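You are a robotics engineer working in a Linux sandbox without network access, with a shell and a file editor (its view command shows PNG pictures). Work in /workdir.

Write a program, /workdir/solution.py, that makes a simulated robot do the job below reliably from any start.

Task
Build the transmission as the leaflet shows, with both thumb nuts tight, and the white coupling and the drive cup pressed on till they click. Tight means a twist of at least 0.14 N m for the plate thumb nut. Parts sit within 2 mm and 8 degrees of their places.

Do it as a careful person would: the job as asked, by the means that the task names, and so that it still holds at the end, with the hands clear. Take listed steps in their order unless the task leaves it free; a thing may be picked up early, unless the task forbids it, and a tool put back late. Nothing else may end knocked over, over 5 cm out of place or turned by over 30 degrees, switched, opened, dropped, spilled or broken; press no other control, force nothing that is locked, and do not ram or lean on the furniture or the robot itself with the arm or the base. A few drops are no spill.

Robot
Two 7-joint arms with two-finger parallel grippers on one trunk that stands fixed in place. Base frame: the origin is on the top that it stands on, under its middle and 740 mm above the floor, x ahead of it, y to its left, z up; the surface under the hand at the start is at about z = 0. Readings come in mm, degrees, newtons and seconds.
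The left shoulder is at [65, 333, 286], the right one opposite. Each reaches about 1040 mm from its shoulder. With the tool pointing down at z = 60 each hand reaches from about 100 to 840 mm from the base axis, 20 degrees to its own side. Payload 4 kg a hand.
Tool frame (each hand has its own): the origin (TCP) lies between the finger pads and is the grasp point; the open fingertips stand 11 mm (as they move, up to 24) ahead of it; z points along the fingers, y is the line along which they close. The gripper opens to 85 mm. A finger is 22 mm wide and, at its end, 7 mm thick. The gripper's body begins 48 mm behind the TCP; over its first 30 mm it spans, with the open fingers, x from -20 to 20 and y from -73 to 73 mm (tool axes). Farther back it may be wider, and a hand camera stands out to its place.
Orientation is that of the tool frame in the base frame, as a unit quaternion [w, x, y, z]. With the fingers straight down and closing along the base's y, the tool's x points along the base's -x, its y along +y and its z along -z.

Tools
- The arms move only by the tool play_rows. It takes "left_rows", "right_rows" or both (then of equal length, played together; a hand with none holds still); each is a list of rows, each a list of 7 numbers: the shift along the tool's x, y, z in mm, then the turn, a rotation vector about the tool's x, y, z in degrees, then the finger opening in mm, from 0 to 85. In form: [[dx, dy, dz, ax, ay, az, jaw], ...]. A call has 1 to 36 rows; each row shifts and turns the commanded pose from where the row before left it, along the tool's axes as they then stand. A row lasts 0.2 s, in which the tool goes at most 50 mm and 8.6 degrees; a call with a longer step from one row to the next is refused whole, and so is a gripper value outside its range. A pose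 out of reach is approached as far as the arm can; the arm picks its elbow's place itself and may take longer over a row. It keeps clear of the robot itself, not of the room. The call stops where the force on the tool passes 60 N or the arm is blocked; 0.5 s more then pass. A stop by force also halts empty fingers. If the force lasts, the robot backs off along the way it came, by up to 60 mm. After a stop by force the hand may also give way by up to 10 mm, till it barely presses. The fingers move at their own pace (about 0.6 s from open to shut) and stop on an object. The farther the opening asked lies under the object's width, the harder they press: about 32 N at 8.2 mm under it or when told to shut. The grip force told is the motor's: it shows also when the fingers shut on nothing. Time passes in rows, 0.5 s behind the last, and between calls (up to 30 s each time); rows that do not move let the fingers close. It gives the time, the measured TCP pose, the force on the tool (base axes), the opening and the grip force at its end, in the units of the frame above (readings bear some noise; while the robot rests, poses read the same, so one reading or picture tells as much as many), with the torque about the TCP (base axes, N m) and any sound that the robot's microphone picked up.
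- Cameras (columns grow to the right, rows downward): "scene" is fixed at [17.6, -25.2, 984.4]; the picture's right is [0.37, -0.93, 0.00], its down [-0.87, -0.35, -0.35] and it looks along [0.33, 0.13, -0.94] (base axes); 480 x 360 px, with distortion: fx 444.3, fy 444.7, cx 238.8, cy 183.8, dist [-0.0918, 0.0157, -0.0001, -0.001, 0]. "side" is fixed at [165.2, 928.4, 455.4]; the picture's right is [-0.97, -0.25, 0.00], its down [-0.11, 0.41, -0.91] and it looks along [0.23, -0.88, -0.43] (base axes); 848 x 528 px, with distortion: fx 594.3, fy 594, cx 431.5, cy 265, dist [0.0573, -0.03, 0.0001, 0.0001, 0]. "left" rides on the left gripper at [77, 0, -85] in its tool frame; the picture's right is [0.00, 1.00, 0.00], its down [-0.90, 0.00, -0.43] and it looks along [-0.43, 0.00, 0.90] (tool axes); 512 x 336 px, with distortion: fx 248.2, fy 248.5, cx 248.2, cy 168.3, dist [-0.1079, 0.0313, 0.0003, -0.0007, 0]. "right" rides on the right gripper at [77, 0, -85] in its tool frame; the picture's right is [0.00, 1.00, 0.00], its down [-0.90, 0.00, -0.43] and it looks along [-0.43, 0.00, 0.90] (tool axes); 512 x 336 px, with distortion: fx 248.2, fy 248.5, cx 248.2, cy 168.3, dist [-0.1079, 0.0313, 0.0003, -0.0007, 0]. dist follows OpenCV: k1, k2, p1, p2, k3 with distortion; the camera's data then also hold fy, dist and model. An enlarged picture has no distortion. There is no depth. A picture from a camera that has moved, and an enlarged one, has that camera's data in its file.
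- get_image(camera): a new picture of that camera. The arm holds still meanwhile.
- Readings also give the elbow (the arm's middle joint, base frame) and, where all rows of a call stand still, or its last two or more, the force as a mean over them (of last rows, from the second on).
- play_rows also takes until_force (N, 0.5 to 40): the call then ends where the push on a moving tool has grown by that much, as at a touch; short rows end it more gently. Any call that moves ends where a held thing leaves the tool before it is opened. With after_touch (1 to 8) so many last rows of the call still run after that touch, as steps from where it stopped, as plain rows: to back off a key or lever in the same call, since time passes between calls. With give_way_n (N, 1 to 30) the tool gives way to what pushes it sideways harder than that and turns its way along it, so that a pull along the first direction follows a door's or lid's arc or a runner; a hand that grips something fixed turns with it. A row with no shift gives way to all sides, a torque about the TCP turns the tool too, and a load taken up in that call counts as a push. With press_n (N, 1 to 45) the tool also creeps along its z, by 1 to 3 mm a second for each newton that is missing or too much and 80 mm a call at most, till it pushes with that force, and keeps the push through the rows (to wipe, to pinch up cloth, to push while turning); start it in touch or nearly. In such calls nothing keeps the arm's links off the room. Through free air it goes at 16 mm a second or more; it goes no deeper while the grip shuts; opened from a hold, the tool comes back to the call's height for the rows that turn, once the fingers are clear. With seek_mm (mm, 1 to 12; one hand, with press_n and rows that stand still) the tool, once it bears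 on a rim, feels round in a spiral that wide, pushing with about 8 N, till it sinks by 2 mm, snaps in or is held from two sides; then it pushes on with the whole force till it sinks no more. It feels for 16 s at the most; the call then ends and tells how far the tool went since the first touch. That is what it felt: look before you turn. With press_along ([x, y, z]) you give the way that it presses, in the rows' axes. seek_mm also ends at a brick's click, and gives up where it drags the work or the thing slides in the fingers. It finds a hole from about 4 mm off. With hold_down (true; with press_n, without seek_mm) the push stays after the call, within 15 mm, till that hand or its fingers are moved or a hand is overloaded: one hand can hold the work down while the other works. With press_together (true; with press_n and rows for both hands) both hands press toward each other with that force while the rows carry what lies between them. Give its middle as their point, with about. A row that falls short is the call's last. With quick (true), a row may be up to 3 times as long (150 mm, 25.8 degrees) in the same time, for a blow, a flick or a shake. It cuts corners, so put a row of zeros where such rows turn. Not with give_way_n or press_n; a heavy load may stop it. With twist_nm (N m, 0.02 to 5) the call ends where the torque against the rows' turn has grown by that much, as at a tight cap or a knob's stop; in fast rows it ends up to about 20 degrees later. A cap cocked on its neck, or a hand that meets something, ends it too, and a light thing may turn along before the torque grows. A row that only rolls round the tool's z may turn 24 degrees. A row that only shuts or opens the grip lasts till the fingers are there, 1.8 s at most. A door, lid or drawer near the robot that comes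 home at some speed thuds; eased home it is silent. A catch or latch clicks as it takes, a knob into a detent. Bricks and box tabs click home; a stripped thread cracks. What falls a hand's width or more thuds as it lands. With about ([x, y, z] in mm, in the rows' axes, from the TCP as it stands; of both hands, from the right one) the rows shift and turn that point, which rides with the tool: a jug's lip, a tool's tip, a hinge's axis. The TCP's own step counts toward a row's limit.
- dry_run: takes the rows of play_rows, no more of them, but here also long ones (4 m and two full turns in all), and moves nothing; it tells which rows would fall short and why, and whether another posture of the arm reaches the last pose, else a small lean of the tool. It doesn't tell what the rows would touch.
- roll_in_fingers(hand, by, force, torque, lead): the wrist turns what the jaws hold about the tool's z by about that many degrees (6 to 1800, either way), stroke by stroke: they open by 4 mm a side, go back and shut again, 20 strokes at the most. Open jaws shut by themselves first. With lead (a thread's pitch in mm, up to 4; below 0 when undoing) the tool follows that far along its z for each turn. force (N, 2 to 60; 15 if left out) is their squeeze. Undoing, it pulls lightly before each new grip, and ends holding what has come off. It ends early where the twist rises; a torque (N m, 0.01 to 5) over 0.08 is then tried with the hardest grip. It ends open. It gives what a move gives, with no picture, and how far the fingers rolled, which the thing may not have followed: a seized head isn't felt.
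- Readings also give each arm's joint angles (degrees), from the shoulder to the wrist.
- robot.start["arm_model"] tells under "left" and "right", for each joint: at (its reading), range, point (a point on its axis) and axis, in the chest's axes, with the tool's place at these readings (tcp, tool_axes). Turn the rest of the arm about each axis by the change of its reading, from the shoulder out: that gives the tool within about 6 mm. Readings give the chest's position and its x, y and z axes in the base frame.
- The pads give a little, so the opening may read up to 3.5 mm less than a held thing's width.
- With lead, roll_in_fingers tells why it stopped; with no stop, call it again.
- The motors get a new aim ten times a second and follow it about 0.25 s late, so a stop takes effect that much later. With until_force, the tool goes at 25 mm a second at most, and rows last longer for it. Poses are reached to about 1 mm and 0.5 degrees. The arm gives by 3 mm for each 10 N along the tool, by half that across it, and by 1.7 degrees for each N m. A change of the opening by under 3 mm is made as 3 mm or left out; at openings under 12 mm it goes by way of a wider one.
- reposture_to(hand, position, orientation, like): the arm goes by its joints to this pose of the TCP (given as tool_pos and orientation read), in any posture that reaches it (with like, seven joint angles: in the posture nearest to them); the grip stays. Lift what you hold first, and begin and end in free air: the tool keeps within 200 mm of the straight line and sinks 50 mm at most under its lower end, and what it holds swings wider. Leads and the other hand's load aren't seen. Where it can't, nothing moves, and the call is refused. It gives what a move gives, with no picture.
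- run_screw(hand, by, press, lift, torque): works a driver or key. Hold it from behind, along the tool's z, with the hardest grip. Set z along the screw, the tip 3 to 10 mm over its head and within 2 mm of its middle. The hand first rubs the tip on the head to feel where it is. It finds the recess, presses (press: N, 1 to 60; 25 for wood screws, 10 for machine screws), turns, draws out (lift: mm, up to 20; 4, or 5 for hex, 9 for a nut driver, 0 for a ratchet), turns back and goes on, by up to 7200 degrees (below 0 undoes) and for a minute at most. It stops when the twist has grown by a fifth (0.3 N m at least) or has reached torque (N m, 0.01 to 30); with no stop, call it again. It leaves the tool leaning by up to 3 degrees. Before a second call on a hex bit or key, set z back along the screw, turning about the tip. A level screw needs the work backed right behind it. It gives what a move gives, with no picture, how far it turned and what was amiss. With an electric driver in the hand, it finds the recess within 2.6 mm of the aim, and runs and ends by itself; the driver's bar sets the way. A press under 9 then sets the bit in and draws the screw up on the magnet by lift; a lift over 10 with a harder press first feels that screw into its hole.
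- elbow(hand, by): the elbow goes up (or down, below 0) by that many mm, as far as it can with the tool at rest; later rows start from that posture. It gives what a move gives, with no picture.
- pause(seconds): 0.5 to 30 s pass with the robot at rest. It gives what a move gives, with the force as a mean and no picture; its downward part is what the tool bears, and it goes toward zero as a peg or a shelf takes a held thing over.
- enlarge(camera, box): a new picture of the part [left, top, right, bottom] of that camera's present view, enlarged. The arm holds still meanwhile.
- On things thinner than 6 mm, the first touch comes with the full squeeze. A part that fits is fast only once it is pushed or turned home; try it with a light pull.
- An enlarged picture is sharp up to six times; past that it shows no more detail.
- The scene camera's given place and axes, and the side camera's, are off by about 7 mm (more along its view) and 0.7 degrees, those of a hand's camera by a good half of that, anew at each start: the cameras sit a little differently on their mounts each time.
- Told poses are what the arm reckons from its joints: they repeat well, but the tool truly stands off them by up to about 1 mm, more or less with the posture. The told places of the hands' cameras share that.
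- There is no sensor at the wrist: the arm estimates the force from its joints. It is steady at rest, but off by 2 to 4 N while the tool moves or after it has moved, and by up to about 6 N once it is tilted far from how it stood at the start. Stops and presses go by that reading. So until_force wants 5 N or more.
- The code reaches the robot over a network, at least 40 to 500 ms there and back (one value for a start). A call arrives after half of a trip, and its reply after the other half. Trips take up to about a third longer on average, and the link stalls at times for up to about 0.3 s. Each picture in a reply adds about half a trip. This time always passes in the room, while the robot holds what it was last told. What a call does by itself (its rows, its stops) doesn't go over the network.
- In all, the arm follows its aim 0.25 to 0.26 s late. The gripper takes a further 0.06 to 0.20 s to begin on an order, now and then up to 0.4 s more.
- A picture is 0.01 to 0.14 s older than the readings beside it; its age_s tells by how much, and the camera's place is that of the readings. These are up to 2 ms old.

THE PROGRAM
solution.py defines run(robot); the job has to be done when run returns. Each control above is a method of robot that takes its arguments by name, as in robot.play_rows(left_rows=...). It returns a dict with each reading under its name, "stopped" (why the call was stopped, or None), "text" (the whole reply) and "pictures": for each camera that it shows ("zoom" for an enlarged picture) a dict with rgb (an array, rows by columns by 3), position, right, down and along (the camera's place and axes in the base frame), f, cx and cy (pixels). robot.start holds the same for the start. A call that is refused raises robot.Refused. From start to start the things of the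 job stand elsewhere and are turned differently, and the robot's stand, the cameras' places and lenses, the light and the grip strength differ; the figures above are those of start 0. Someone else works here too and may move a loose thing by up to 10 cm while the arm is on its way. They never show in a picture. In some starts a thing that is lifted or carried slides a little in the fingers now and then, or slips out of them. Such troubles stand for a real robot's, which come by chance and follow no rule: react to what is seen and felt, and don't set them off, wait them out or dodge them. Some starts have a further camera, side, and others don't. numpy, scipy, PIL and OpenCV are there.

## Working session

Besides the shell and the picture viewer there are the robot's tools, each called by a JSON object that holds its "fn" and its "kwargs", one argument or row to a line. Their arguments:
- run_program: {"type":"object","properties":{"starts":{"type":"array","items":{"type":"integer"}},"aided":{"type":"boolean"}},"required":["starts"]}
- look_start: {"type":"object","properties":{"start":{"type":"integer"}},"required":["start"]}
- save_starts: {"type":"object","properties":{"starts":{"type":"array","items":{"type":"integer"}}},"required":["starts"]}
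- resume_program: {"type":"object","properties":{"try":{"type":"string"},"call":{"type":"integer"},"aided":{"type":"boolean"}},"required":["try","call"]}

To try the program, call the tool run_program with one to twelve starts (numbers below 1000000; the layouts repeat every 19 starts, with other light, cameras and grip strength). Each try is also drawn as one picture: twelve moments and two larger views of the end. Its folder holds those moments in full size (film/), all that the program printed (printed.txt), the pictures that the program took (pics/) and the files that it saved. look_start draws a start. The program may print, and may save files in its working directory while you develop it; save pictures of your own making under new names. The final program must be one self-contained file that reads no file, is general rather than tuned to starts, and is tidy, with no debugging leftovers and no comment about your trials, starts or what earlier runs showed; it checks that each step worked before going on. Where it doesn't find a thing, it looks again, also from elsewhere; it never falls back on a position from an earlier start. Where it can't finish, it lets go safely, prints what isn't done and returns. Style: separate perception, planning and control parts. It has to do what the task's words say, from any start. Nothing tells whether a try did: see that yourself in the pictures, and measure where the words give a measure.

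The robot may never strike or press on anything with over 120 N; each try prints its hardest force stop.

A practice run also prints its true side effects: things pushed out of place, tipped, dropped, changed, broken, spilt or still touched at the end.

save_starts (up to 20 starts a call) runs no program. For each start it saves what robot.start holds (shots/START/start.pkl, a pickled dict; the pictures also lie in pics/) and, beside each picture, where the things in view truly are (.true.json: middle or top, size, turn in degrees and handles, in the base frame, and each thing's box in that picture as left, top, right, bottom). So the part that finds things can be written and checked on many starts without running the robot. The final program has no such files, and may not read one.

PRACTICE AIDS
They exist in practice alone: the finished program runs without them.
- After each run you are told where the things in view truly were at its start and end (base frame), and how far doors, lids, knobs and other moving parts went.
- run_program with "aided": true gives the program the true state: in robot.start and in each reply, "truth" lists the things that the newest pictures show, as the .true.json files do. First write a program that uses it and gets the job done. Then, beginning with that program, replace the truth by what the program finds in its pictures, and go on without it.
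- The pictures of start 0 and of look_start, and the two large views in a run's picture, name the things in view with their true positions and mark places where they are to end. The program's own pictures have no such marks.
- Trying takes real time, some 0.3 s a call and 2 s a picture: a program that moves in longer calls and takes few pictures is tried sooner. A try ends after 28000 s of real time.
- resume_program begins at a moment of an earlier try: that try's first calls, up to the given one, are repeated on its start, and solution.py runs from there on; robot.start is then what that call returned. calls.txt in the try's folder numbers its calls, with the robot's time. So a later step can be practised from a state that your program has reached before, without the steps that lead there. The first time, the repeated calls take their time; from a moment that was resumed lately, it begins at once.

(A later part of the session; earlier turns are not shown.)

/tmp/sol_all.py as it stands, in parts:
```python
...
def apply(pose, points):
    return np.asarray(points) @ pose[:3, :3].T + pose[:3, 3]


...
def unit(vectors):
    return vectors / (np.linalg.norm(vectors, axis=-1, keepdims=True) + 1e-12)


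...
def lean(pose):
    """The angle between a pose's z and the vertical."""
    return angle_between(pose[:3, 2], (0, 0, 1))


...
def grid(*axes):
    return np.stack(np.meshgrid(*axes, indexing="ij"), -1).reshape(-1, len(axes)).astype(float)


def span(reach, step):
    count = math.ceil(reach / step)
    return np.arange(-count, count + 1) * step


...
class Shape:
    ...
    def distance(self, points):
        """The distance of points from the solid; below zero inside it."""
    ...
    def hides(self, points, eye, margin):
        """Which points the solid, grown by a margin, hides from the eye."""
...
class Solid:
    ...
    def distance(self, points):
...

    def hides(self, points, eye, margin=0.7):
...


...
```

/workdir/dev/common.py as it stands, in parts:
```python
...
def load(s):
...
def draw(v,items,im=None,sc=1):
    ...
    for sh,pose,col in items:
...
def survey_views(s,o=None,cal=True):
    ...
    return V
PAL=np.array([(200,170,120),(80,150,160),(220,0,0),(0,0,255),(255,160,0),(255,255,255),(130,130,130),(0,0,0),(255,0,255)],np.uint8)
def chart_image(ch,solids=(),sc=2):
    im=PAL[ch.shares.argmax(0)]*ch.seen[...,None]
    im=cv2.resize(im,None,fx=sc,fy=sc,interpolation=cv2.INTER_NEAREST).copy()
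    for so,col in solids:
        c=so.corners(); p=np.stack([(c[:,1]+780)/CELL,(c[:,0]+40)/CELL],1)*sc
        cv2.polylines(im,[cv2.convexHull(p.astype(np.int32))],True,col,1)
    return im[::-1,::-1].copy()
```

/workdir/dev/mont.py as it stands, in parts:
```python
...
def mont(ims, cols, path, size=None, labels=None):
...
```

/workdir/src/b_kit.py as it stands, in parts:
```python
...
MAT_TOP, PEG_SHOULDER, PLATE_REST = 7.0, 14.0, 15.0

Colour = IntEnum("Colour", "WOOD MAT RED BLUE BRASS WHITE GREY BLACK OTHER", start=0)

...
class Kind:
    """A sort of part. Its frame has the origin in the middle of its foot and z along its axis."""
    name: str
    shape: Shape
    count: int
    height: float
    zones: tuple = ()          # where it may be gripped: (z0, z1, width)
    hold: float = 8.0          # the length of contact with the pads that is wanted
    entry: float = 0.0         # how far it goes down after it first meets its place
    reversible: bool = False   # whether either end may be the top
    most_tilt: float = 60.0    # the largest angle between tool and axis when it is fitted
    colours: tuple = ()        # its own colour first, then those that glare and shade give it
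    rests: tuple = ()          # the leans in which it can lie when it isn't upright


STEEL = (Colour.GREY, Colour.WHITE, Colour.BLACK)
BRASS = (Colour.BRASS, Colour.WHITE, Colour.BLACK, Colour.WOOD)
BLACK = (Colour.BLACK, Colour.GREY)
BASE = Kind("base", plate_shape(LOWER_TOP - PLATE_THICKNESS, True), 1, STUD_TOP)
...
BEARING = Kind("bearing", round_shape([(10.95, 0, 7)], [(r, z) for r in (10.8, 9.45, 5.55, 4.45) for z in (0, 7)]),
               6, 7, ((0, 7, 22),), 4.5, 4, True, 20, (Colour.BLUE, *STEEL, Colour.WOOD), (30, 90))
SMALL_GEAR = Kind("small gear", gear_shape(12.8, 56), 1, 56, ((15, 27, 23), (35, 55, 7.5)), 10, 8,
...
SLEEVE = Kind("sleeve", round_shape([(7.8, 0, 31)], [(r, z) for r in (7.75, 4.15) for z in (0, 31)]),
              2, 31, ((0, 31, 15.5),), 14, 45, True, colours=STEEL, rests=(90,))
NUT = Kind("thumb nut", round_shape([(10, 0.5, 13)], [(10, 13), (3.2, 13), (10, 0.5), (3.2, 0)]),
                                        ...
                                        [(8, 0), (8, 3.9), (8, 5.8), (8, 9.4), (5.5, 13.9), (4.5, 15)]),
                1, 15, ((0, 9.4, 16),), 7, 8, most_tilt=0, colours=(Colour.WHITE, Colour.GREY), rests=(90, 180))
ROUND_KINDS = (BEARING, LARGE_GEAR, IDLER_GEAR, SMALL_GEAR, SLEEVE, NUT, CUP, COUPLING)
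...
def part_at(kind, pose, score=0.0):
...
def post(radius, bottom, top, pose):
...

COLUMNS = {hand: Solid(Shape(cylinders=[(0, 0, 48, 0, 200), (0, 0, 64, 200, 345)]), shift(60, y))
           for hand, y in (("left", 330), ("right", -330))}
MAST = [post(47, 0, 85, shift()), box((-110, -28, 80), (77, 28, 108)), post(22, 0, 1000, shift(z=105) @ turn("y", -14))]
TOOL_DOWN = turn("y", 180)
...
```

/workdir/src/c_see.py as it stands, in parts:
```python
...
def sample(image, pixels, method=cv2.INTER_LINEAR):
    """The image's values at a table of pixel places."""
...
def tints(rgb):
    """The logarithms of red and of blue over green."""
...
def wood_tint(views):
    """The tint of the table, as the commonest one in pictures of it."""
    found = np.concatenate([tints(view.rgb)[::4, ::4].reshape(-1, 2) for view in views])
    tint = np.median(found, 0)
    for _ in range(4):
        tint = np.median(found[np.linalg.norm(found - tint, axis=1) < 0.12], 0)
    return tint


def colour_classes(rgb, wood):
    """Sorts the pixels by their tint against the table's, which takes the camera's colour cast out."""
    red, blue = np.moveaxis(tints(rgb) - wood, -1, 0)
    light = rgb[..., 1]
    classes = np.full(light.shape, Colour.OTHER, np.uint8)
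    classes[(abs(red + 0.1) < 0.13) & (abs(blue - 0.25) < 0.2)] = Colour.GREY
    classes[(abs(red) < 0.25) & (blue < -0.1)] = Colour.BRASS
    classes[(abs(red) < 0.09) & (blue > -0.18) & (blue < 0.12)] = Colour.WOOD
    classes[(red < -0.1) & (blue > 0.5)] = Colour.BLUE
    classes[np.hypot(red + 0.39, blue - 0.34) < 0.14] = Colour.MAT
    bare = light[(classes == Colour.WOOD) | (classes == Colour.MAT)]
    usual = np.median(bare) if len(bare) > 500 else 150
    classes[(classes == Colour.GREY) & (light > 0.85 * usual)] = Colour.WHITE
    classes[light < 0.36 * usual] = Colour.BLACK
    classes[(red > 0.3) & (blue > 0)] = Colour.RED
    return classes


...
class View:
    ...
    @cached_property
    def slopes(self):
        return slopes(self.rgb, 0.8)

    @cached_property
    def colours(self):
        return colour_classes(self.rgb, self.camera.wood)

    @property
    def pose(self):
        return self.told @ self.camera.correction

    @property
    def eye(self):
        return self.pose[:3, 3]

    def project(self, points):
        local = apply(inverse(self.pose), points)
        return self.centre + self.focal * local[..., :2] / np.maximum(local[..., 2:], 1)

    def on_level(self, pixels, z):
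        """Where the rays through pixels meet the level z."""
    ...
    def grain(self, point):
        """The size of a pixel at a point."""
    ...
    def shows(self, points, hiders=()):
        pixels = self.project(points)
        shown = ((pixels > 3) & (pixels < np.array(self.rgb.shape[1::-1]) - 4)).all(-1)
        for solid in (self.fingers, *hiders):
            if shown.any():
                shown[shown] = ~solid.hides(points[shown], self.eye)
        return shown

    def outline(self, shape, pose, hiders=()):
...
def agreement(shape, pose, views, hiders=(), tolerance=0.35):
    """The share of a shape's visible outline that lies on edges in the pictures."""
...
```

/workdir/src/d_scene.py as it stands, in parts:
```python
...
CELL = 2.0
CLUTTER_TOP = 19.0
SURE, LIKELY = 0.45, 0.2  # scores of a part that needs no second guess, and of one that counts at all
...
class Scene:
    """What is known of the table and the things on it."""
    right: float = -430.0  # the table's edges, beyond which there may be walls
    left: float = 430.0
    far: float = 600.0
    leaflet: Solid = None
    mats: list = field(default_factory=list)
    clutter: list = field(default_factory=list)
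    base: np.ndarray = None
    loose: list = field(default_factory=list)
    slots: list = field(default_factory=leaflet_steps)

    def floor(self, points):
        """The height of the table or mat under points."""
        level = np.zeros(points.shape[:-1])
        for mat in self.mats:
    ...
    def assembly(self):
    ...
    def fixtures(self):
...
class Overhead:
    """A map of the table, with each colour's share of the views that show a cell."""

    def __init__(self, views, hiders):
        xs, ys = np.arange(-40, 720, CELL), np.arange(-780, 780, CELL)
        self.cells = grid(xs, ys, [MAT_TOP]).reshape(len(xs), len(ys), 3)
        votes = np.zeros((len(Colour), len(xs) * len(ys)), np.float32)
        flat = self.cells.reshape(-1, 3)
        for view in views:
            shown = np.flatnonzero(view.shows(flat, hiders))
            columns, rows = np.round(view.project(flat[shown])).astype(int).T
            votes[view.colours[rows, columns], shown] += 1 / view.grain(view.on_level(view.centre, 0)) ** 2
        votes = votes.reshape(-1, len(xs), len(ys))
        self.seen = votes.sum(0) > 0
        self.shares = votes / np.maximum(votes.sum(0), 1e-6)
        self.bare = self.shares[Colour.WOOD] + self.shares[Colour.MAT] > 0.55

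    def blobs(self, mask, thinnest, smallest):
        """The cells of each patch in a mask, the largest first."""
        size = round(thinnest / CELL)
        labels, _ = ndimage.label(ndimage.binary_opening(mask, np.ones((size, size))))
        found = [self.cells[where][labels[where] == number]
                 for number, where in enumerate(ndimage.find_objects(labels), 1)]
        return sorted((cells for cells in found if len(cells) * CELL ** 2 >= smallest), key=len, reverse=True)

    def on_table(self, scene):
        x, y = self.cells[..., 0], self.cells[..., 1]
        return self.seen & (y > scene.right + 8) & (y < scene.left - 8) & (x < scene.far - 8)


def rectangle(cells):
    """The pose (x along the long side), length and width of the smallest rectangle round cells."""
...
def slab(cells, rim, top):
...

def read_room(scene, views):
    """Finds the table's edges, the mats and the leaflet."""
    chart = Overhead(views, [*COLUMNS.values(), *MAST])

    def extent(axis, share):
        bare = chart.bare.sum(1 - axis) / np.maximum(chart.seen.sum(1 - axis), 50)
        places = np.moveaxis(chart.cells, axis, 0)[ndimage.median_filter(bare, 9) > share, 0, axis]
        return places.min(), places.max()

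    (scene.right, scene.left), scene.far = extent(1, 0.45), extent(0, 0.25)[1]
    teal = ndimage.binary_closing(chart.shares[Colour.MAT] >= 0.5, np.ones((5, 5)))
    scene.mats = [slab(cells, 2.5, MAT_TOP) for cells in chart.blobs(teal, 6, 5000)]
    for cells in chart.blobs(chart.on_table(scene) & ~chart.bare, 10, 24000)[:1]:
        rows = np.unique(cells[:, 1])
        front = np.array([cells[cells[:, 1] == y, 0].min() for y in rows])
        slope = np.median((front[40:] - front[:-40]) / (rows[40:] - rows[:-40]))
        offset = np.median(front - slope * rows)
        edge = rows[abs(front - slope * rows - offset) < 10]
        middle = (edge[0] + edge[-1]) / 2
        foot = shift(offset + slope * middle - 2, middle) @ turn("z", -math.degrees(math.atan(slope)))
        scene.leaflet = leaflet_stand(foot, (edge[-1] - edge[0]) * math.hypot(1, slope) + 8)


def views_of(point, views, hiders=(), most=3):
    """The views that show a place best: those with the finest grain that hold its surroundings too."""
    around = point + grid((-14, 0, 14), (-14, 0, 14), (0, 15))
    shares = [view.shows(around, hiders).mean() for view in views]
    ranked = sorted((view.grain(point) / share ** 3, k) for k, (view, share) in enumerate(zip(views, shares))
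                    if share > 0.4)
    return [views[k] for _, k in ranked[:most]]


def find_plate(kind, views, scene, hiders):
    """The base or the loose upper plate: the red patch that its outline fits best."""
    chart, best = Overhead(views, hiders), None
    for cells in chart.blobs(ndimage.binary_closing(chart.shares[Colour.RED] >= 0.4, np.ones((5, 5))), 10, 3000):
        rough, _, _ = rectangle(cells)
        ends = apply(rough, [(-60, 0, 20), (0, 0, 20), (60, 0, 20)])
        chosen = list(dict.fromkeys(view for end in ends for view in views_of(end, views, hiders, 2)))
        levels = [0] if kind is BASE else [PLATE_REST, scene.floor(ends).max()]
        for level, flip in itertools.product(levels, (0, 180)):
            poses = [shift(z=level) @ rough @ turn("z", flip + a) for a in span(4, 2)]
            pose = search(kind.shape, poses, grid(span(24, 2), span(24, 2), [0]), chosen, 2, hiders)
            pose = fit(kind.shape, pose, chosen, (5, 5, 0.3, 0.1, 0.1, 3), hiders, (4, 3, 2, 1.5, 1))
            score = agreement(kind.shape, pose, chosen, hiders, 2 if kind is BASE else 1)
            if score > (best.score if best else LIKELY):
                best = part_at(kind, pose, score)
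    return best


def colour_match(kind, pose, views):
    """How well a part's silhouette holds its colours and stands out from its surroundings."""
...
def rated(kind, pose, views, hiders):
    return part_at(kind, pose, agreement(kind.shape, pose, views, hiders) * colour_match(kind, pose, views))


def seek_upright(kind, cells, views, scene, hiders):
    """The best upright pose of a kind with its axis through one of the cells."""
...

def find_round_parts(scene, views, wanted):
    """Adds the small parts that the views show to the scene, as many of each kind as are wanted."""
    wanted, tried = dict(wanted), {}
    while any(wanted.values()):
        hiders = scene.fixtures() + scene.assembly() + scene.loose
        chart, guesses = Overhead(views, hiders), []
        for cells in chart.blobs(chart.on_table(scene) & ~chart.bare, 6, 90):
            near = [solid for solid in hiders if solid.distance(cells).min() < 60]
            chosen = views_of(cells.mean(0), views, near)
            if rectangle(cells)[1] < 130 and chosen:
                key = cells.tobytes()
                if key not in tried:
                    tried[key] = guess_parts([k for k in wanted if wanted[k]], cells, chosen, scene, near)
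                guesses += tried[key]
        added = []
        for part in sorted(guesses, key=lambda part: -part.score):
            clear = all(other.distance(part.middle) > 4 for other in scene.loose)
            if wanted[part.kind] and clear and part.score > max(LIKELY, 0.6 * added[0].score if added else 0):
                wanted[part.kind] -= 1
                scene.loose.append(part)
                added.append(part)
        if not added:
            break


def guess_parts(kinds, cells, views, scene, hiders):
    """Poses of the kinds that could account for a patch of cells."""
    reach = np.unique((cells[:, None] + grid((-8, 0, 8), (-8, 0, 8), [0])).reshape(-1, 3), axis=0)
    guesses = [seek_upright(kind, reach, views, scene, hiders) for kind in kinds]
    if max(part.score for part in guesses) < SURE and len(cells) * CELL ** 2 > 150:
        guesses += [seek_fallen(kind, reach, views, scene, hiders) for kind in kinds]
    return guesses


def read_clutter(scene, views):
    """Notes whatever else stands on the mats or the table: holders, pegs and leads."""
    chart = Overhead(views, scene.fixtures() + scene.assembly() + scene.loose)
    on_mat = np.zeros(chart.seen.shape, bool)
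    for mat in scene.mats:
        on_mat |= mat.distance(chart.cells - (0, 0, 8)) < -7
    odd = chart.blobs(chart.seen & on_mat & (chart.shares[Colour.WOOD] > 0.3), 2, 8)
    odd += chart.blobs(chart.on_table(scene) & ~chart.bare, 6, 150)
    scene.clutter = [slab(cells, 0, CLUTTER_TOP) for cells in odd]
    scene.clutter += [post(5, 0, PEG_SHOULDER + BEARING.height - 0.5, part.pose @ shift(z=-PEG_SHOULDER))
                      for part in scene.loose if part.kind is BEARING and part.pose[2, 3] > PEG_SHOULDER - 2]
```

View /tmp/a.png

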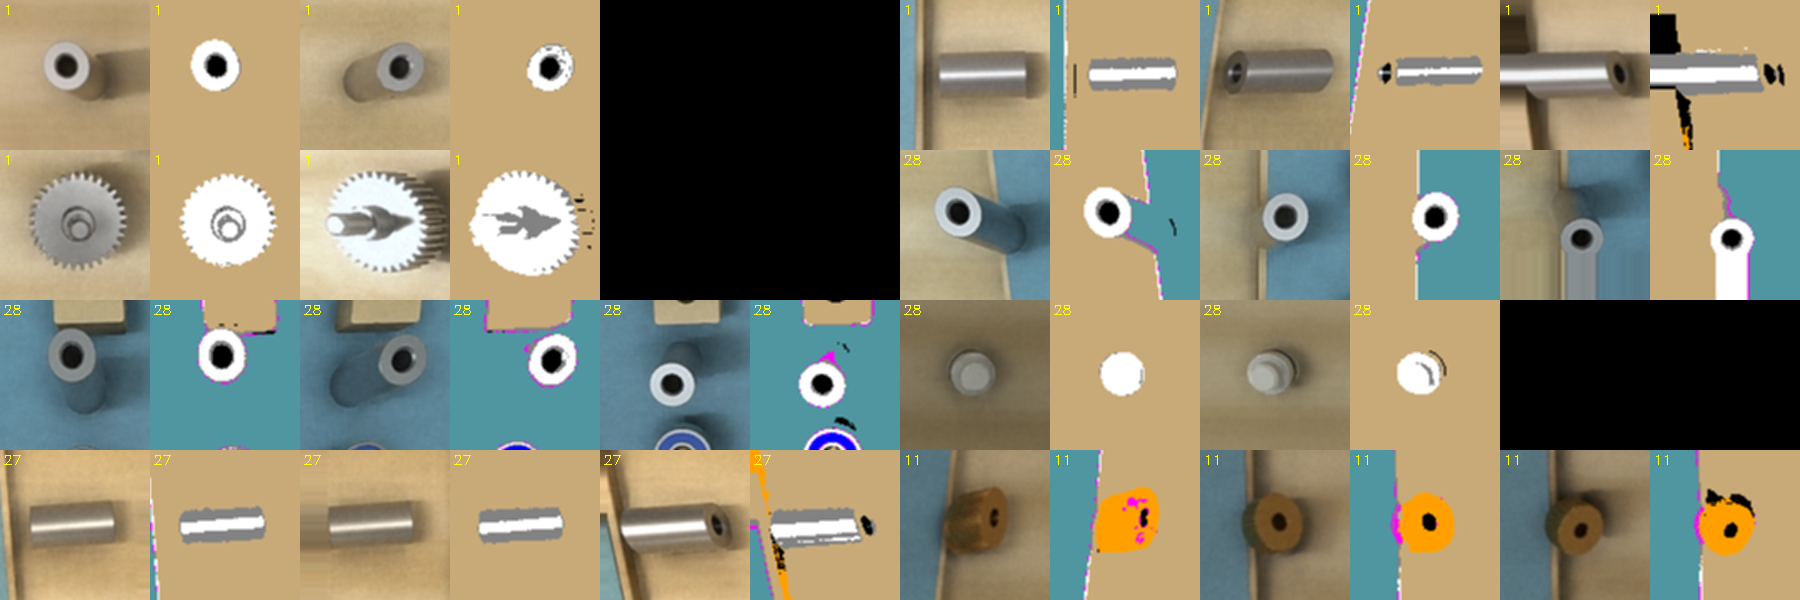

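```bash
cd /workdir; python3 - <<'EOF'
s=open('src/b_kit.py').read()
s=s.replace('"WOOD MAT RED BLUE BRASS WHITE GREY BLACK OTHER"','"WOOD MAT RED BLUE BRASS GREY BLACK OTHER"')
s=s.replace('''STEEL = (Colour.GREY, Colour.WHITE, Colour.BLACK)
BRASS = (Colour.BRASS, Colour.WHITE, Colour.BLACK, Colour.WOOD)
''','''STEEL = (Colour.GREY, Colour.BLACK, Colour.WOOD, Colour.MAT, Colour.RED)
BRASS = (Colour.BRASS, Colour.GREY, Colour.BLACK, Colour.WOOD, Colour.OTHER)
''')
s=s.replace('(Colour.BLUE, *STEEL, Colour.WOOD)','(Colour.BLUE, *STEEL)').replace('(Colour.WHITE, Colour.GREY)','(Colour.GREY,)')
s=s.replace('''its own colour first, then those that glare and shade give it''','''its own colour first, then those of glare, shade and reflections''')
s=s.replace('post(47, 0, 85','post(52, 0, 85').replace('(0, 0, 48, 0, 200)','(0, 0, 49, 0, 200)')
open('src/b_kit.py','w').write(s)

s=open('src/c_see.py').read()
s=s.replace('''    classes[(classes == Colour.GREY) & (light > 0.85 * usual)] = Colour.WHITE
''','')
s=s.replace('''        pixels = self.project(points)
        shown = ((pixels > 3) & (pixels < np.array(self.rgb.shape[1::-1]) - 4)).all(-1)
        for solid in (self.fingers, *hiders):
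            if shown.any():
                shown[shown] = ~solid.hides(points[shown], self.eye)
        return shown
''','''        pixels, eye = self.project(points), self.eye
        shown = ((pixels > 3) & (pixels < np.array(self.rgb.shape[1::-1]) - 4)).all(-1)
        rays = unit(points - eye)
        for solid in (self.fingers, *hiders):
            way = solid.middle - eye
            near = shown & (way @ way - (rays @ way) ** 2 < (solid.shape.size + 2) ** 2)
            if near.any():
                shown[near] = ~solid.hides(points[near], eye)
        return shown
''')
s=s.replace('''    @property
    def pose(self):
        return self.told @ self.camera.correction
''','''    @property
    def pose(self):
        return self.told @ self.camera.correction
''')
open('src/c_see.py','w').write(s)

s=open('src/d_scene.py').read()
s=s.replace('''    """A map of the table, with each colour's share of the views that show a cell."""

    def __init__(self, views, hiders):
        xs, ys = np.arange(-40, 720, CELL), np.arange(-780, 780, CELL)
        self.cells = grid(xs, ys, [MAT_TOP]).reshape(len(xs), len(ys), 3)
        votes = np.zeros((len(Colour), len(xs) * len(ys)), np.float32)
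        flat = self.cells.reshape(-1, 3)
        for view in views:
            shown = np.flatnonzero(view.shows(flat, hiders))
            columns, rows = np.round(view.project(flat[shown])).astype(int).T
            votes[view.colours[rows, columns], shown] += 1 / view.grain(view.on_level(view.centre, 0)) ** 2
        votes = votes.reshape(-1, len(xs), len(ys))
''','''    """A map of one level over the table, with each colour's share of the views that show a cell."""

    def __init__(self, views, hiders, level=MAT_TOP):
        fields = [view.on_level(grid(*((0, size) for size in view.rgb.shape[1::-1])), level) for view in views]
        low, high = np.vstack(fields).min(0) // CELL * CELL, np.vstack(fields).max(0)
        xs, ys = np.arange(max(low[0], -40), min(high[0], 760), CELL), np.arange(max(low[1], -800), min(high[1], 800), CELL)
        self.cells = grid(xs, ys, [level]).reshape(len(xs), len(ys), 3)
        votes = np.zeros((len(Colour), len(xs), len(ys)), np.float32)
        for view, corners in zip(views, fields):
            i, j = np.nonzero(np.outer((xs > corners[:, 0].min()) & (xs < corners[:, 0].max()),
                                       (ys > corners[:, 1].min()) & (ys < corners[:, 1].max())))
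            shown = view.shows(self.cells[i, j], hiders)
            i, j = i[shown], j[shown]
            columns, rows = np.round(view.project(self.cells[i, j])).astype(int).T
            votes[view.colours[rows, columns], i, j] += 1 / view.grain(corners.mean(0)) ** 2
''')
s=s.replace('''        chart, guesses = Overhead(views, hiders), []
        for cells in chart.blobs(chart.on_table(scene) & ~chart.bare, 6, 90):
            near = [solid for solid in hiders if solid.distance(cells).min() < 60]
            chosen = views_of(cells.mean(0), views, near)
            if rectangle(cells)[1] < 130 and chosen:
                key = cells.tobytes()
''','''        guesses = []
        for cells in patches(scene, views, hiders):
            near = [solid for solid in hiders if solid.distance(cells).min() < 60]
            chosen = views_of(cells.mean(0), views, near)
            if chosen:
                key = cells.tobytes()
''')
s=s.replace('''def find_round_parts(''','''def patches(scene, views, hiders):
    """The patches of cells that may be parts. Steel mirrors the table, so that only a sleeve's top shows."""
    found = []
    for level in (14, 34):
        chart = Overhead(views, hiders, level)
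        for cells in chart.blobs(chart.on_table(scene) & ~chart.bare, 6, 90):
            known = any(np.linalg.norm(other[:, :2] - cells[:, :2].mean(0), axis=1).min() < 5 for other in found)
            if rectangle(cells)[1] < 130 and not known:
                found.append(cells)
    return found


def find_round_parts(''')
s=s.replace('''    return part_at(kind, pose, agreement(kind.shape, pose, views, hiders) * colour_match(kind, pose, views))''','''    usual = 1 if lean(pose) < 10 else 0.85
    return part_at(kind, pose, usual * agreement(kind.shape, pose, views, hiders) * colour_match(kind, pose, views))''')
s=s.replace('''    guesses = [seek_upright(kind, reach, views, scene, hiders) for kind in kinds]
''','''    around = np.concatenate([sample(view.colours, view.project(reach)[None], cv2.INTER_NEAREST)[0] for view in views])
    kinds = [kind for kind in kinds if (around == kind.colours[0]).mean() > 0.02]
    guesses = [seek_upright(kind, reach, views, scene, hiders) for kind in kinds]
''')
s=s.replace('''if max(part.score for part in guesses) < SURE and''','''if all(part.score < SURE for part in guesses) and''')
open('src/d_scene.py','w').write(s)
s=open('dev/common.py').read()
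s=s.replace('(255,255,255),(130,130,130)','(200,200,200)').replace("(c[:,1]+780)/CELL,(c[:,0]+40)/CELL","(c[:,1]-ch.cells[0,0,1])/CELL,(c[:,0]-ch.cells[0,0,0])/CELL")
open('dev/common.py','w').write(s)
EOF
cd dev; export OMP_NUM_THREADS=1 OPENBLAS_NUM_THREADS=1; (python3 scene_test.py 0 1 21 22 23 5 25 26 27 28 > /tmp/o1 2>&1 & python3 scene_test.py 29 11 31 32 33 34 35 36 37 > /tmp/o2 2>&1; wait); cat /tmp/o1 /tmp/o2 | sed 's/np.float64//g; s/bear //g'
```

```text
0: bounds -524 706 614 mats 4 leaf [484.  99.] 434 0.0 base [-4.  3.] 0.1 0.74 plate [ 2. -0. -0.] 0.1 0.78 clutter 51 t [ 1.   1.5  2.2 22.   0.8]
     0.66 0.65 0.63 0.72 0.68 0.64 smal 0.43 idle 0.41 larg 0.42 slee 0.62 slee 0.56 thum 0.49 thum 0.55 coup 0.44 !lean168/0 [('drive cup', [320.0, -186.0, 17.0], (0.51))]
1: bounds -574 638 616 mats 4 leaf [478.  17.] 430 0.0 base [ 3. -4.] 0.2 0.87 plate [ 1. -1.  0.] 0.1 0.89 clutter 30 t [ 0.9  1.1  2.  18.6  0.8]
     0.62 0.64 0.64 0.61 0.69 MISS bearing [229.0, 209.0, 18.0] 0; smal 0.55 idle 0.44 larg 0.42 slee 0.52 !e5 slee 0.53 thum 0.56 thum 0.52 coup 0.56 [('bearing', [442.0, 441.0, 18.0], (0.64)), ('drive cup', [319.0, -236.0, 18.0], (0.6))]
21: bounds -566 634 612 mats 4 leaf [445.  13.] 423 4.3 base [  57. -224.] 9.3 0.68 plate [-3. -1.  1.] 0.2 0.66 clutter 34 t [ 1.   1.2  2.5 30.8  0.8]
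     0.77 0.76 0.74 0.75 0.71 0.76 smal 0.57 idle 0.35 larg 0.43 slee 0.75 slee 0.62 thum 0.57 thum 0.40 coup 0.39 [('drive cup', [267.0, -239.0, 17.0], (0.33))]
22: bounds -472 708 612 mats 4 leaf [444. 123.] 434 -1.4 base [-2. -4.] -0.9 0.84 plate [-1. -1.  0.] -0.1 0.85 clutter 22 t [ 0.8  1.5  2.1 27.4  0.8]
     0.76 !e7 0.79 !e6 0.68 !e7 0.79 !e6 0.65 !e7 0.63 !e7 smal 0.43 !e7 idle 0.34 larg 0.43 slee 0.64 slee 0.45 !e5 !lean100/90 thum 0.53 thum 0.62 !e8 coup 0.44 [('drive cup', [267.0, -137.0, 18.0], (0.55))]
23: bounds -572 642 614 mats 4 leaf [440.  16.] 433 4.3 base [1. 1.] -0.3 0.79 plate [-1.  2.  1.] 0.2 0.87 clutter 26 t [ 1.   1.2  2.2 26.9  0.8]
     0.76 0.75 0.73 0.77 0.73 0.77 smal 0.33 idle 0.43 larg 0.46 slee 0.50 slee 0.59 thum 0.62 thum 0.64 coup 0.38 !e3 [('drive cup', [266.0, -235.0, 18.0], (0.58))]
5: bounds -610 704 616 mats 4 leaf [497. -25.] 430 1.4 base [-5.  4.] -0.6 0.85 plate [ 1. -0. -0.] 0.3 0.85 clutter 35 t [ 0.9  1.1  2.  25.2  0.8]
     0.75 0.75 0.74 0.74 0.74 0.80 smal 0.48 idle 0.47 larg 0.46 slee 0.62 slee 0.77 thum 0.63 thum 0.68 coup 0.49 [('drive cup', [319.0, -286.0, 17.0], (0.52))]
25: bounds -568 634 616 mats 4 leaf [492.  55.] 428 -5.7 base [1. 0.] -0.2 0.88 plate [ 3. -0. -2.] 0.4 0.74 clutter 43 t [ 1.   1.2  2.2 27.7  0.9]
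     0.53 0.51 0.58 MISS bearing [244.0, 325.0, 18.0] 0; 0.50 0.55 smal 0.36 idle 0.33 larg 0.46 slee 0.43 slee 0.57 thum 0.52 !e4 thum 0.58 coup 0.34 !lean159/0 [('bearing', [431.0, 441.0, 17.0], (0.62)), ('drive cup', [323.0, -238.0, 18.0], (0.34))]
26: bounds -666 540 612 mats 4 leaf [427. -72.] 432 1.4 base [-5.  1.] 0.4 0.84 plate [-1.  0.  0.] 0.1 0.78 clutter 27 t [ 1.   1.3  2.  27.4  0.8]
     0.78 0.80 0.59 0.80 0.86 0.56 smal 0.50 idle 0.43 larg 0.38 slee 0.51 slee 0.55 thum 0.58 thum 0.66 coup 0.39 [('drive cup', [267.0, -336.0, 17.0], (0.42))]
27: bounds -578 636 612 mats 4 leaf [455.  22.] 436 -1.4 base [  67. -237.] -0.2 0.73 plate [-1. -0. -0.] 0.1 0.84 clutter 35 t [ 1.   1.3  2.2 20.8  0.9]
     0.66 0.66 0.66 0.63 0.62 0.65 smal 0.54 idle 0.44 larg 0.50 slee 0.48 !e4 !lean88/90 slee 0.79 thum 0.60 thum 0.65 coup 0.62 [('drive cup', [267.0, -236.0, 18.0], (0.56))]
28: bounds -620 596 614 mats 4 leaf [485.  22.] 432 -1.4 base [-2.  4.] -0.0 0.88 plate [1. 2. 0.] 0.2 0.91 clutter 24 t [ 1.   1.2  2.3 28.1  0.8]
     0.77 0.78 0.78 0.79 0.79 0.83 smal 0.42 idle 0.49 larg 0.42 slee 0.65 slee 0.67 thum 0.49 thum 0.57 coup 0.47 !lean163/0 [('drive cup', [321.0, -274.0, 18.0], (0.6))]
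29: bounds -568 706 614 mats 4 leaf [499.  29.] 431 -4.3 base [4. 1.] -0.1 0.93 plate [ 2.  1. -0.] -0.3 0.81 clutter 38 t [ 1.1  1.1  2.  24.2  0.9]
     0.72 0.73 0.72 0.74 0.74 0.73 smal 0.40 idle 0.52 larg 0.34 slee 0.70 slee 0.55 thum 0.54 thum 0.43 coup 0.38 !e3 [('drive cup', [314.0, -223.0, 18.0], (0.49))]
11: bounds -616 594 616 mats 4 leaf [492.  15.] 427 2.9 base [  61. -233.] -0.1 0.72 plate [0. 1. 1.] 0.1 0.84 clutter 31 t [ 1.   1.1  1.9 18.7  0.9]
     0.56 0.52 0.50 0.54 0.56 !e7 0.50 !e7 smal 0.39 idle 0.39 larg 0.42 slee 0.46 slee 0.53 thum 0.47 !lean36/34 thum 0.60 coup 0.46 !lean167/0 [('drive cup', [318.0, -285.0, 18.0], (0.5))]
31: bounds -674 712 614 mats 4 leaf [430. -96.] 376 1.4 base [  45. -240.] 4.0 0.72 plate [-0. -1. -1.] -0.2 0.79 clutter 53 t [ 1.   1.6  2.5 44.1  0.9]
     MISS bearing [246.0, 225.0, 18.0] 0; MISS bearing [246.0, 169.0, 18.0] 0; MISS bearing [246.0, 113.0, 18.0] 0; MISS bearing [194.0, 225.0, 18.0] 0; MISS bearing [194.0, 169.0, 18.0] 0; MISS bearing [194.0, 113.0, 18.0] 0; MISS small gear [489.0, 270.0, 28.0] 0; MISS idler gear [46.0, 227.0, 24.0] 0; MISS large gear [465.0, 203.0, 28.0] 0; slee 0.48 MISS sleeve [160.0, 129.0, 23.0] 0; thum 0.50 thum 0.54 coup 0.58 [('drive cup', [441.0, 551.0, 9.0], (0.43)), ('sleeve', [442.0, -262.0, 9.0], (0.39)), ('idler gear', [440.0, -667.0, 17.0], (0.29)), ('bearing', [448.0, 385.0, 19.0], (0.27)), ('bearing', [437.0, 344.0, 17.0], (0.2)), ('bearing', [448.0, 394.0, 13.0], (0.23))]
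32: bounds -516 684 612 mats 4 leaf [511.  76.] 428 -1.4 base [-0.  0.] -1.1 0.83 plate [-0. -0.  0.] -0.4 0.80 clutter 37 t [ 1.   1.4  2.2 26.6  0.8]
     0.52 0.65 0.65 0.55 0.58 0.63 smal 0.45 idle 0.36 larg 0.41 slee 0.39 !e5 slee 0.46 thum 0.61 thum 0.58 coup 0.56 [('drive cup', [319.0, -185.0, 18.0], (0.57))]
33: bounds -712 496 614 mats 4 leaf [ 503. -139.] 439 2.9 base [  33. -238.] -7.1 0.77 plate [ 1. -1.  0.] 0.1 0.89 clutter 36 t [ 0.9  1.3  2.  21.1  0.8]
     0.68 0.62 0.60 0.70 0.72 0.61 smal 0.43 idle 0.45 larg 0.44 slee 0.62 slee 0.60 thum 0.51 thum 0.52 coup 0.68 [('drive cup', [319.0, -387.0, 17.0], (0.62))]
34: bounds -616 588 618 mats 4 leaf [490. -11.] 427 2.9 base [0. 0.] 0.3 0.80 plate [ 1. -0.  0.] 0.2 0.89 clutter 31 t [ 0.9  1.3  2.  23.1  0.8]
     0.60 0.60 0.55 0.55 0.58 0.62 smal 0.49 idle 0.36 larg 0.41 slee 0.51 slee 0.69 thum 0.61 thum 0.65 coup 0.58 [('drive cup', [319.0, -286.0, 18.0], (0.59))]
35: bounds -668 548 616 mats 4 leaf [486. -71.] 438 -1.4 base [2. 3.] -0.1 0.86 plate [0. 0. 0.] 0.0 0.85 clutter 44 t [ 0.9  1.3  1.9 30.   0.8]
     0.61 0.58 0.57 0.63 0.63 0.67 smal 0.39 idle 0.39 larg 0.42 slee 0.41 slee 0.55 thum 0.58 thum 0.56 coup 0.50 [('drive cup', [318.0, -335.0, 18.0], (0.53))]
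36: bounds -616 600 610 mats 4 leaf [505.  -8.] 432 1.4 base [  60. -241.] -9.7 0.70 plate [-2. -0.  0.] 0.0 0.90 clutter 32 t [ 1.   1.5  2.  27.4  0.8]
     0.74 0.72 0.72 0.77 0.73 0.74 smal 0.48 idle 0.40 larg 0.45 slee 0.67 slee 0.60 thum 0.62 thum 0.67 coup 0.51 [('drive cup', [317.0, -286.0, 18.0], (0.56))]
37: bounds -570 640 614 mats 4 leaf [436.  48.] 432 1.4 base [  48. -232.] -1.0 0.75 plate [ 0.  0. -0.] 0.2 0.87 clutter 46 t [ 1.   1.2  2.6 23.6  0.9]
     0.70 0.68 0.68 0.71 0.66 0.72 smal 0.48 idle 0.45 larg 0.46 slee 0.69 slee 0.66 MISS thumb nut [224.0, -316.0, 7.0] 0; MISS thumb nut [177.0, -168.0, 14.0] 0; coup 0.55 [('drive cup', [269.0, -236.0, 18.0], (0.6)), ('thumb nut', [449.0, 575.0, 19.0], (0.27)), ('thumb nut', [441.0, 530.0, 19.0], (0.23))]
```

```bash
cd /workdir/dev; cat > chart.py <<'EOF'
from common import *
ims=[]
for s in map(int,sys.argv[1:]):
    V=survey_views(s); sc=pickle.load(open(f'/tmp/scene{s}.pkl','rb'))
    print(s,[(h,[v.camera.wood for v in V if v.hand==h][0]) for h in ('left','right')])
    ims.append(chart_image(Overhead(V,[],14),[(m,(0,255,0)) for m in sc.mats+[sc.leaflet]]+[(m,(255,255,0)) for m in sc.loose]+[(m,(255,0,255)) for m in sc.clutter],sc=1))
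mont(ims,2,'/tmp/a.png',None,sys.argv[1:])
EOF
python3 chart.py 31 22 37 25
```

```text
31 [('left', array([ 0.1 , -0.18], dtype=float32)), ('right', array([ 0.16, -0.33], dtype=float32))]
22 [('left', array([ 0.18, -0.3 ], dtype=float32)), ('right', array([ 0.16, -0.31], dtype=float32))]
37 [('left', array([ 0.14, -0.28], dtype=float32)), ('right', array([ 0.1, -0.3], dtype=float32))]
25 [('left', array([ 0.09, -0.28], dtype=float32)), ('right', array([ 0.17, -0.35], dtype=float32))]
```

View /tmp/a.png

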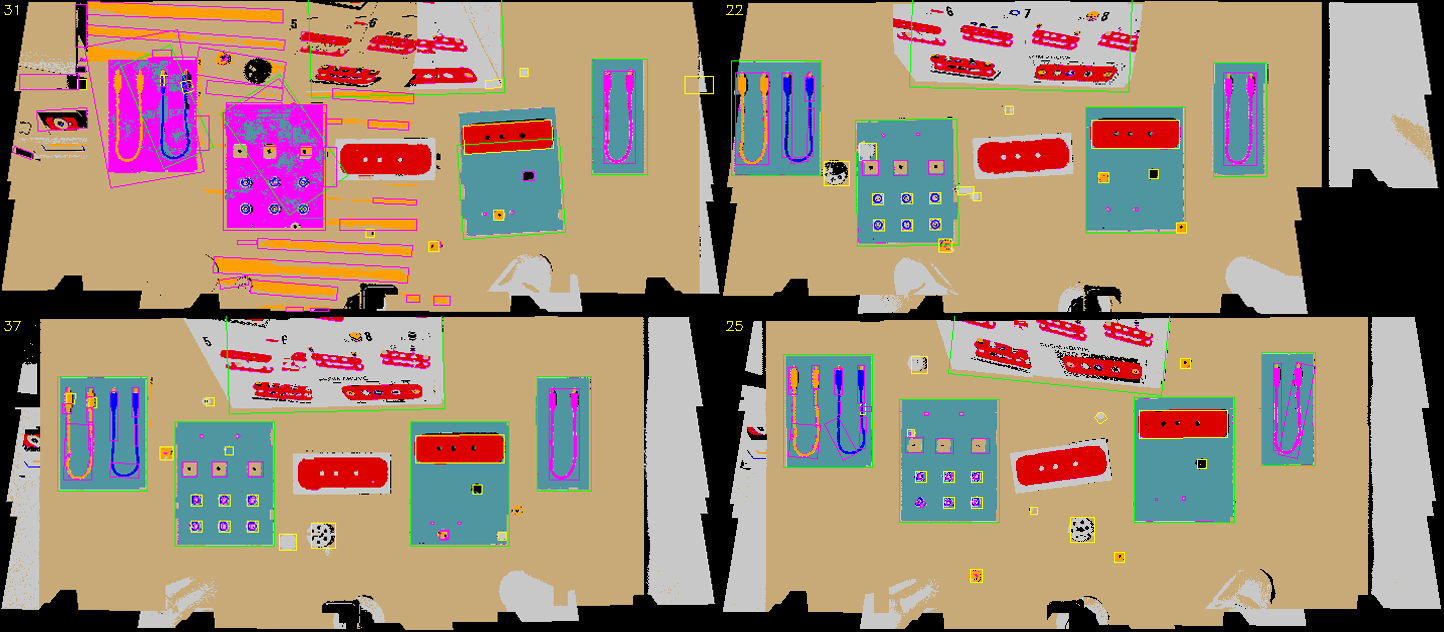

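```bash
cd /workdir; python3 - <<'EOF'
s=open('src/c_see.py').read()
s=s.replace('''    """The tint of the table, as the commonest one in pictures of it."""
    found = np.concatenate([tints(view.rgb)[::4, ::4].reshape(-1, 2) for view in views])
    tint = np.median(found, 0)
    for _ in range(4):
        tint = np.median(found[np.linalg.norm(found - tint, axis=1) < 0.12], 0)
    return tint
''','''    """The tint of the table, as the commonest warm one in pictures of it."""
    found = np.concatenate([tints(view.rgb)[::4, ::4].reshape(-1, 2) for view in views])
    warm = found[(found[:, 0] - found[:, 1] > 0.15) & (found[:, 0] < 0.5)]
    tint = np.percentile(warm[:, 0], 55), np.percentile(warm[:, 1], 40)
    return np.median(warm[np.linalg.norm(warm - tint, axis=1) < 0.11], 0)
''')
open('src/c_see.py','w').write(s)
s=open('src/d_scene.py').read()
s=s.replace('''    return [views[k] for _, k in ranked[:most]]
''','''    chosen = []
    for _, k in ranked:
        if all(np.linalg.norm(views[k].eye - other.eye) > 10 for other in chosen):
            chosen.append(views[k])
    return chosen[:most]
''')
s=s.replace('''            score = agreement(kind.shape, pose, chosen, hiders, 2 if kind is BASE else 1)
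            if score > (best.score if best else LIKELY):
''','''            score = agreement(kind.shape, pose, chosen, hiders, 2 if kind is BASE else 1)
            margin = apply(pose, grid(span(80, 8), (-35, 35), [16 if kind is BASE else 0]))
            on_block = colour_share((Colour.GREY, Colour.BLACK), margin, chosen) > 0.5
            if score > (best.score if best else LIKELY) and on_block == (kind is BASE):
''')
s=s.replace('''def find_plate(''','''def colour_share(colours, points, views, hiders=()):
    """The share of the visible points that have one of the colours."""
    seen = [sample(view.colours, view.project(points)[None], cv2.INTER_NEAREST)[0][view.shows(points, hiders)]
            for view in views]
    return np.isin(np.concatenate(seen), colours).sum() / max(sum(map(len, seen)), 1)


def find_plate(''')
s=s.replace('''    around = np.concatenate([sample(view.colours, view.project(reach)[None], cv2.INTER_NEAREST)[0] for view in views])
    kinds = [kind for kind in kinds if (around == kind.colours[0]).mean() > 0.02]
''','''    kinds = [kind for kind in kinds if colour_share(kind.colours[:1], reach, views) > 0.02]
''')
s=s.replace('''        chart = Overhead(views, hiders, level)
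        for cells in chart.blobs(chart.on_table(scene) & ~chart.bare, 6, 90):
''','''        chart = Overhead(views, hiders, level)
        leads = np.zeros(chart.seen.shape, bool)
        for lead in scene.leads:
            leads |= lead.distance(chart.cells * (1, 1, 0)) < 0
        for cells in chart.blobs(chart.on_table(scene) & ~chart.bare & ~leads, 6, 90):
''')
s=s.replace('''    clutter: list = field''','''    leads: list = field(default_factory=list)
    clutter: list = field''')
s=s.replace('''    for cells in chart.blobs(chart.on_table(scene) & ~chart.bare, 10, 24000)[:1]:''','''    bright = chart.shares[[Colour.BLUE, Colour.BRASS, Colour.OTHER]].sum(0) > 0.4
    scene.leads = [slab(cells, 6, CLUTTER_TOP) for cells in chart.blobs(bright & on_mats(scene, chart), 2, 400)
                   if rectangle(cells)[1] > 130]
    for cells in chart.blobs(chart.on_table(scene) & ~chart.bare, 10, 24000)[:1]:''')
s=s.replace('''    on_mat = np.zeros(chart.seen.shape, bool)
    for mat in scene.mats:
        on_mat |= mat.distance(chart.cells - (0, 0, 8)) < -7
    odd = chart.blobs(chart.seen & on_mat & (chart.shares[Colour.WOOD] > 0.3), 2, 8)
''','''    odd = chart.blobs(on_mats(scene, chart) & (chart.shares[Colour.WOOD] > 0.3), 2, 8)
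''')
s=s.replace('''def read_room(''','''def on_mats(scene, chart):
    """The cells that lie within a mat's wooden rim."""
    inside = scene.floor(chart.cells) > 0
    return ndimage.binary_erosion(inside, iterations=4) & chart.seen


def read_room(''')
s=s.replace('''Finds the table's edges, the mats and the leaflet.''','''Finds the table's edges, the mats, the leads and the leaflet.''').replace('holders, pegs and leads','holders and pegs')
s=s.replace('''scene.fixtures() + scene.assembly() + scene.loose)
    odd''','''scene.fixtures() + scene.assembly() + scene.loose + scene.leads)
    odd''')
open('src/d_scene.py','w').write(s)
s=open('src/b_kit.py').read()
s=s.replace('rests=(90, 180)','rests=(90,)')
open('src/b_kit.py','w').write(s)
EOF
cd dev; cat > dbg.py <<'EOF'
from common import *
s=int(sys.argv[1]); V=survey_views(s); sc=pickle.load(open(f'/tmp/scene{s}.pkl','rb')); sc.loose=sc.loose[:1]; sc.leads=[]
hid=sc.fixtures()+sc.assembly()+sc.loose
ims=[]
for cells in patches(sc,V,hid):
    c=cells.mean(0)
    if not any(np.linalg.norm(c[:2]-eval(a))<20 for a in sys.argv[2:]): continue
    near=[so for so in hid if so.distance(cells).min()<60]
    W=views_of(c,V,near); G=sorted(guess_parts(ROUND_KINDS,cells,W,sc,near),key=lambda p:-p.score)
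    print(c,len(cells),len(W))
    for g in G[:3]:
        print('  ',g.kind.name,g.middle,round(lean(g.pose)),round(g.score,2),round(agreement(g.shape,g.pose,W,near),2),round(colour_match(g.kind,g.pose,W),2))
    for v in (W*3)[:3]:
        cc=tuple(np.round(v.project(c)).astype(float))
        ims+=[cv2.getRectSubPix(draw(v,[(G[0].shape,G[0].pose,(0,255,0))],sc=2),(180,180),(cc[0]*2,cc[1]*2)),cv2.getRectSubPix(PAL[v.colours],(90,90),cc)]
mont(ims,6,'/tmp/a.png',(220,220))
EOF
python3 dbg.py 37 224,-316 177,-168
```

```text
[ 175.49 -168.08   14.  ] 95 2
   sleeve [ 171.33 -167.55   17.1 ] 89 0.29 0.4 0.84
   idler gear [ 174.46 -168.36   30.93] 0 0.18 0.2 0.91
   idler gear [ 173.99 -165.6    30.43] 51 0.18 0.23 0.89
```

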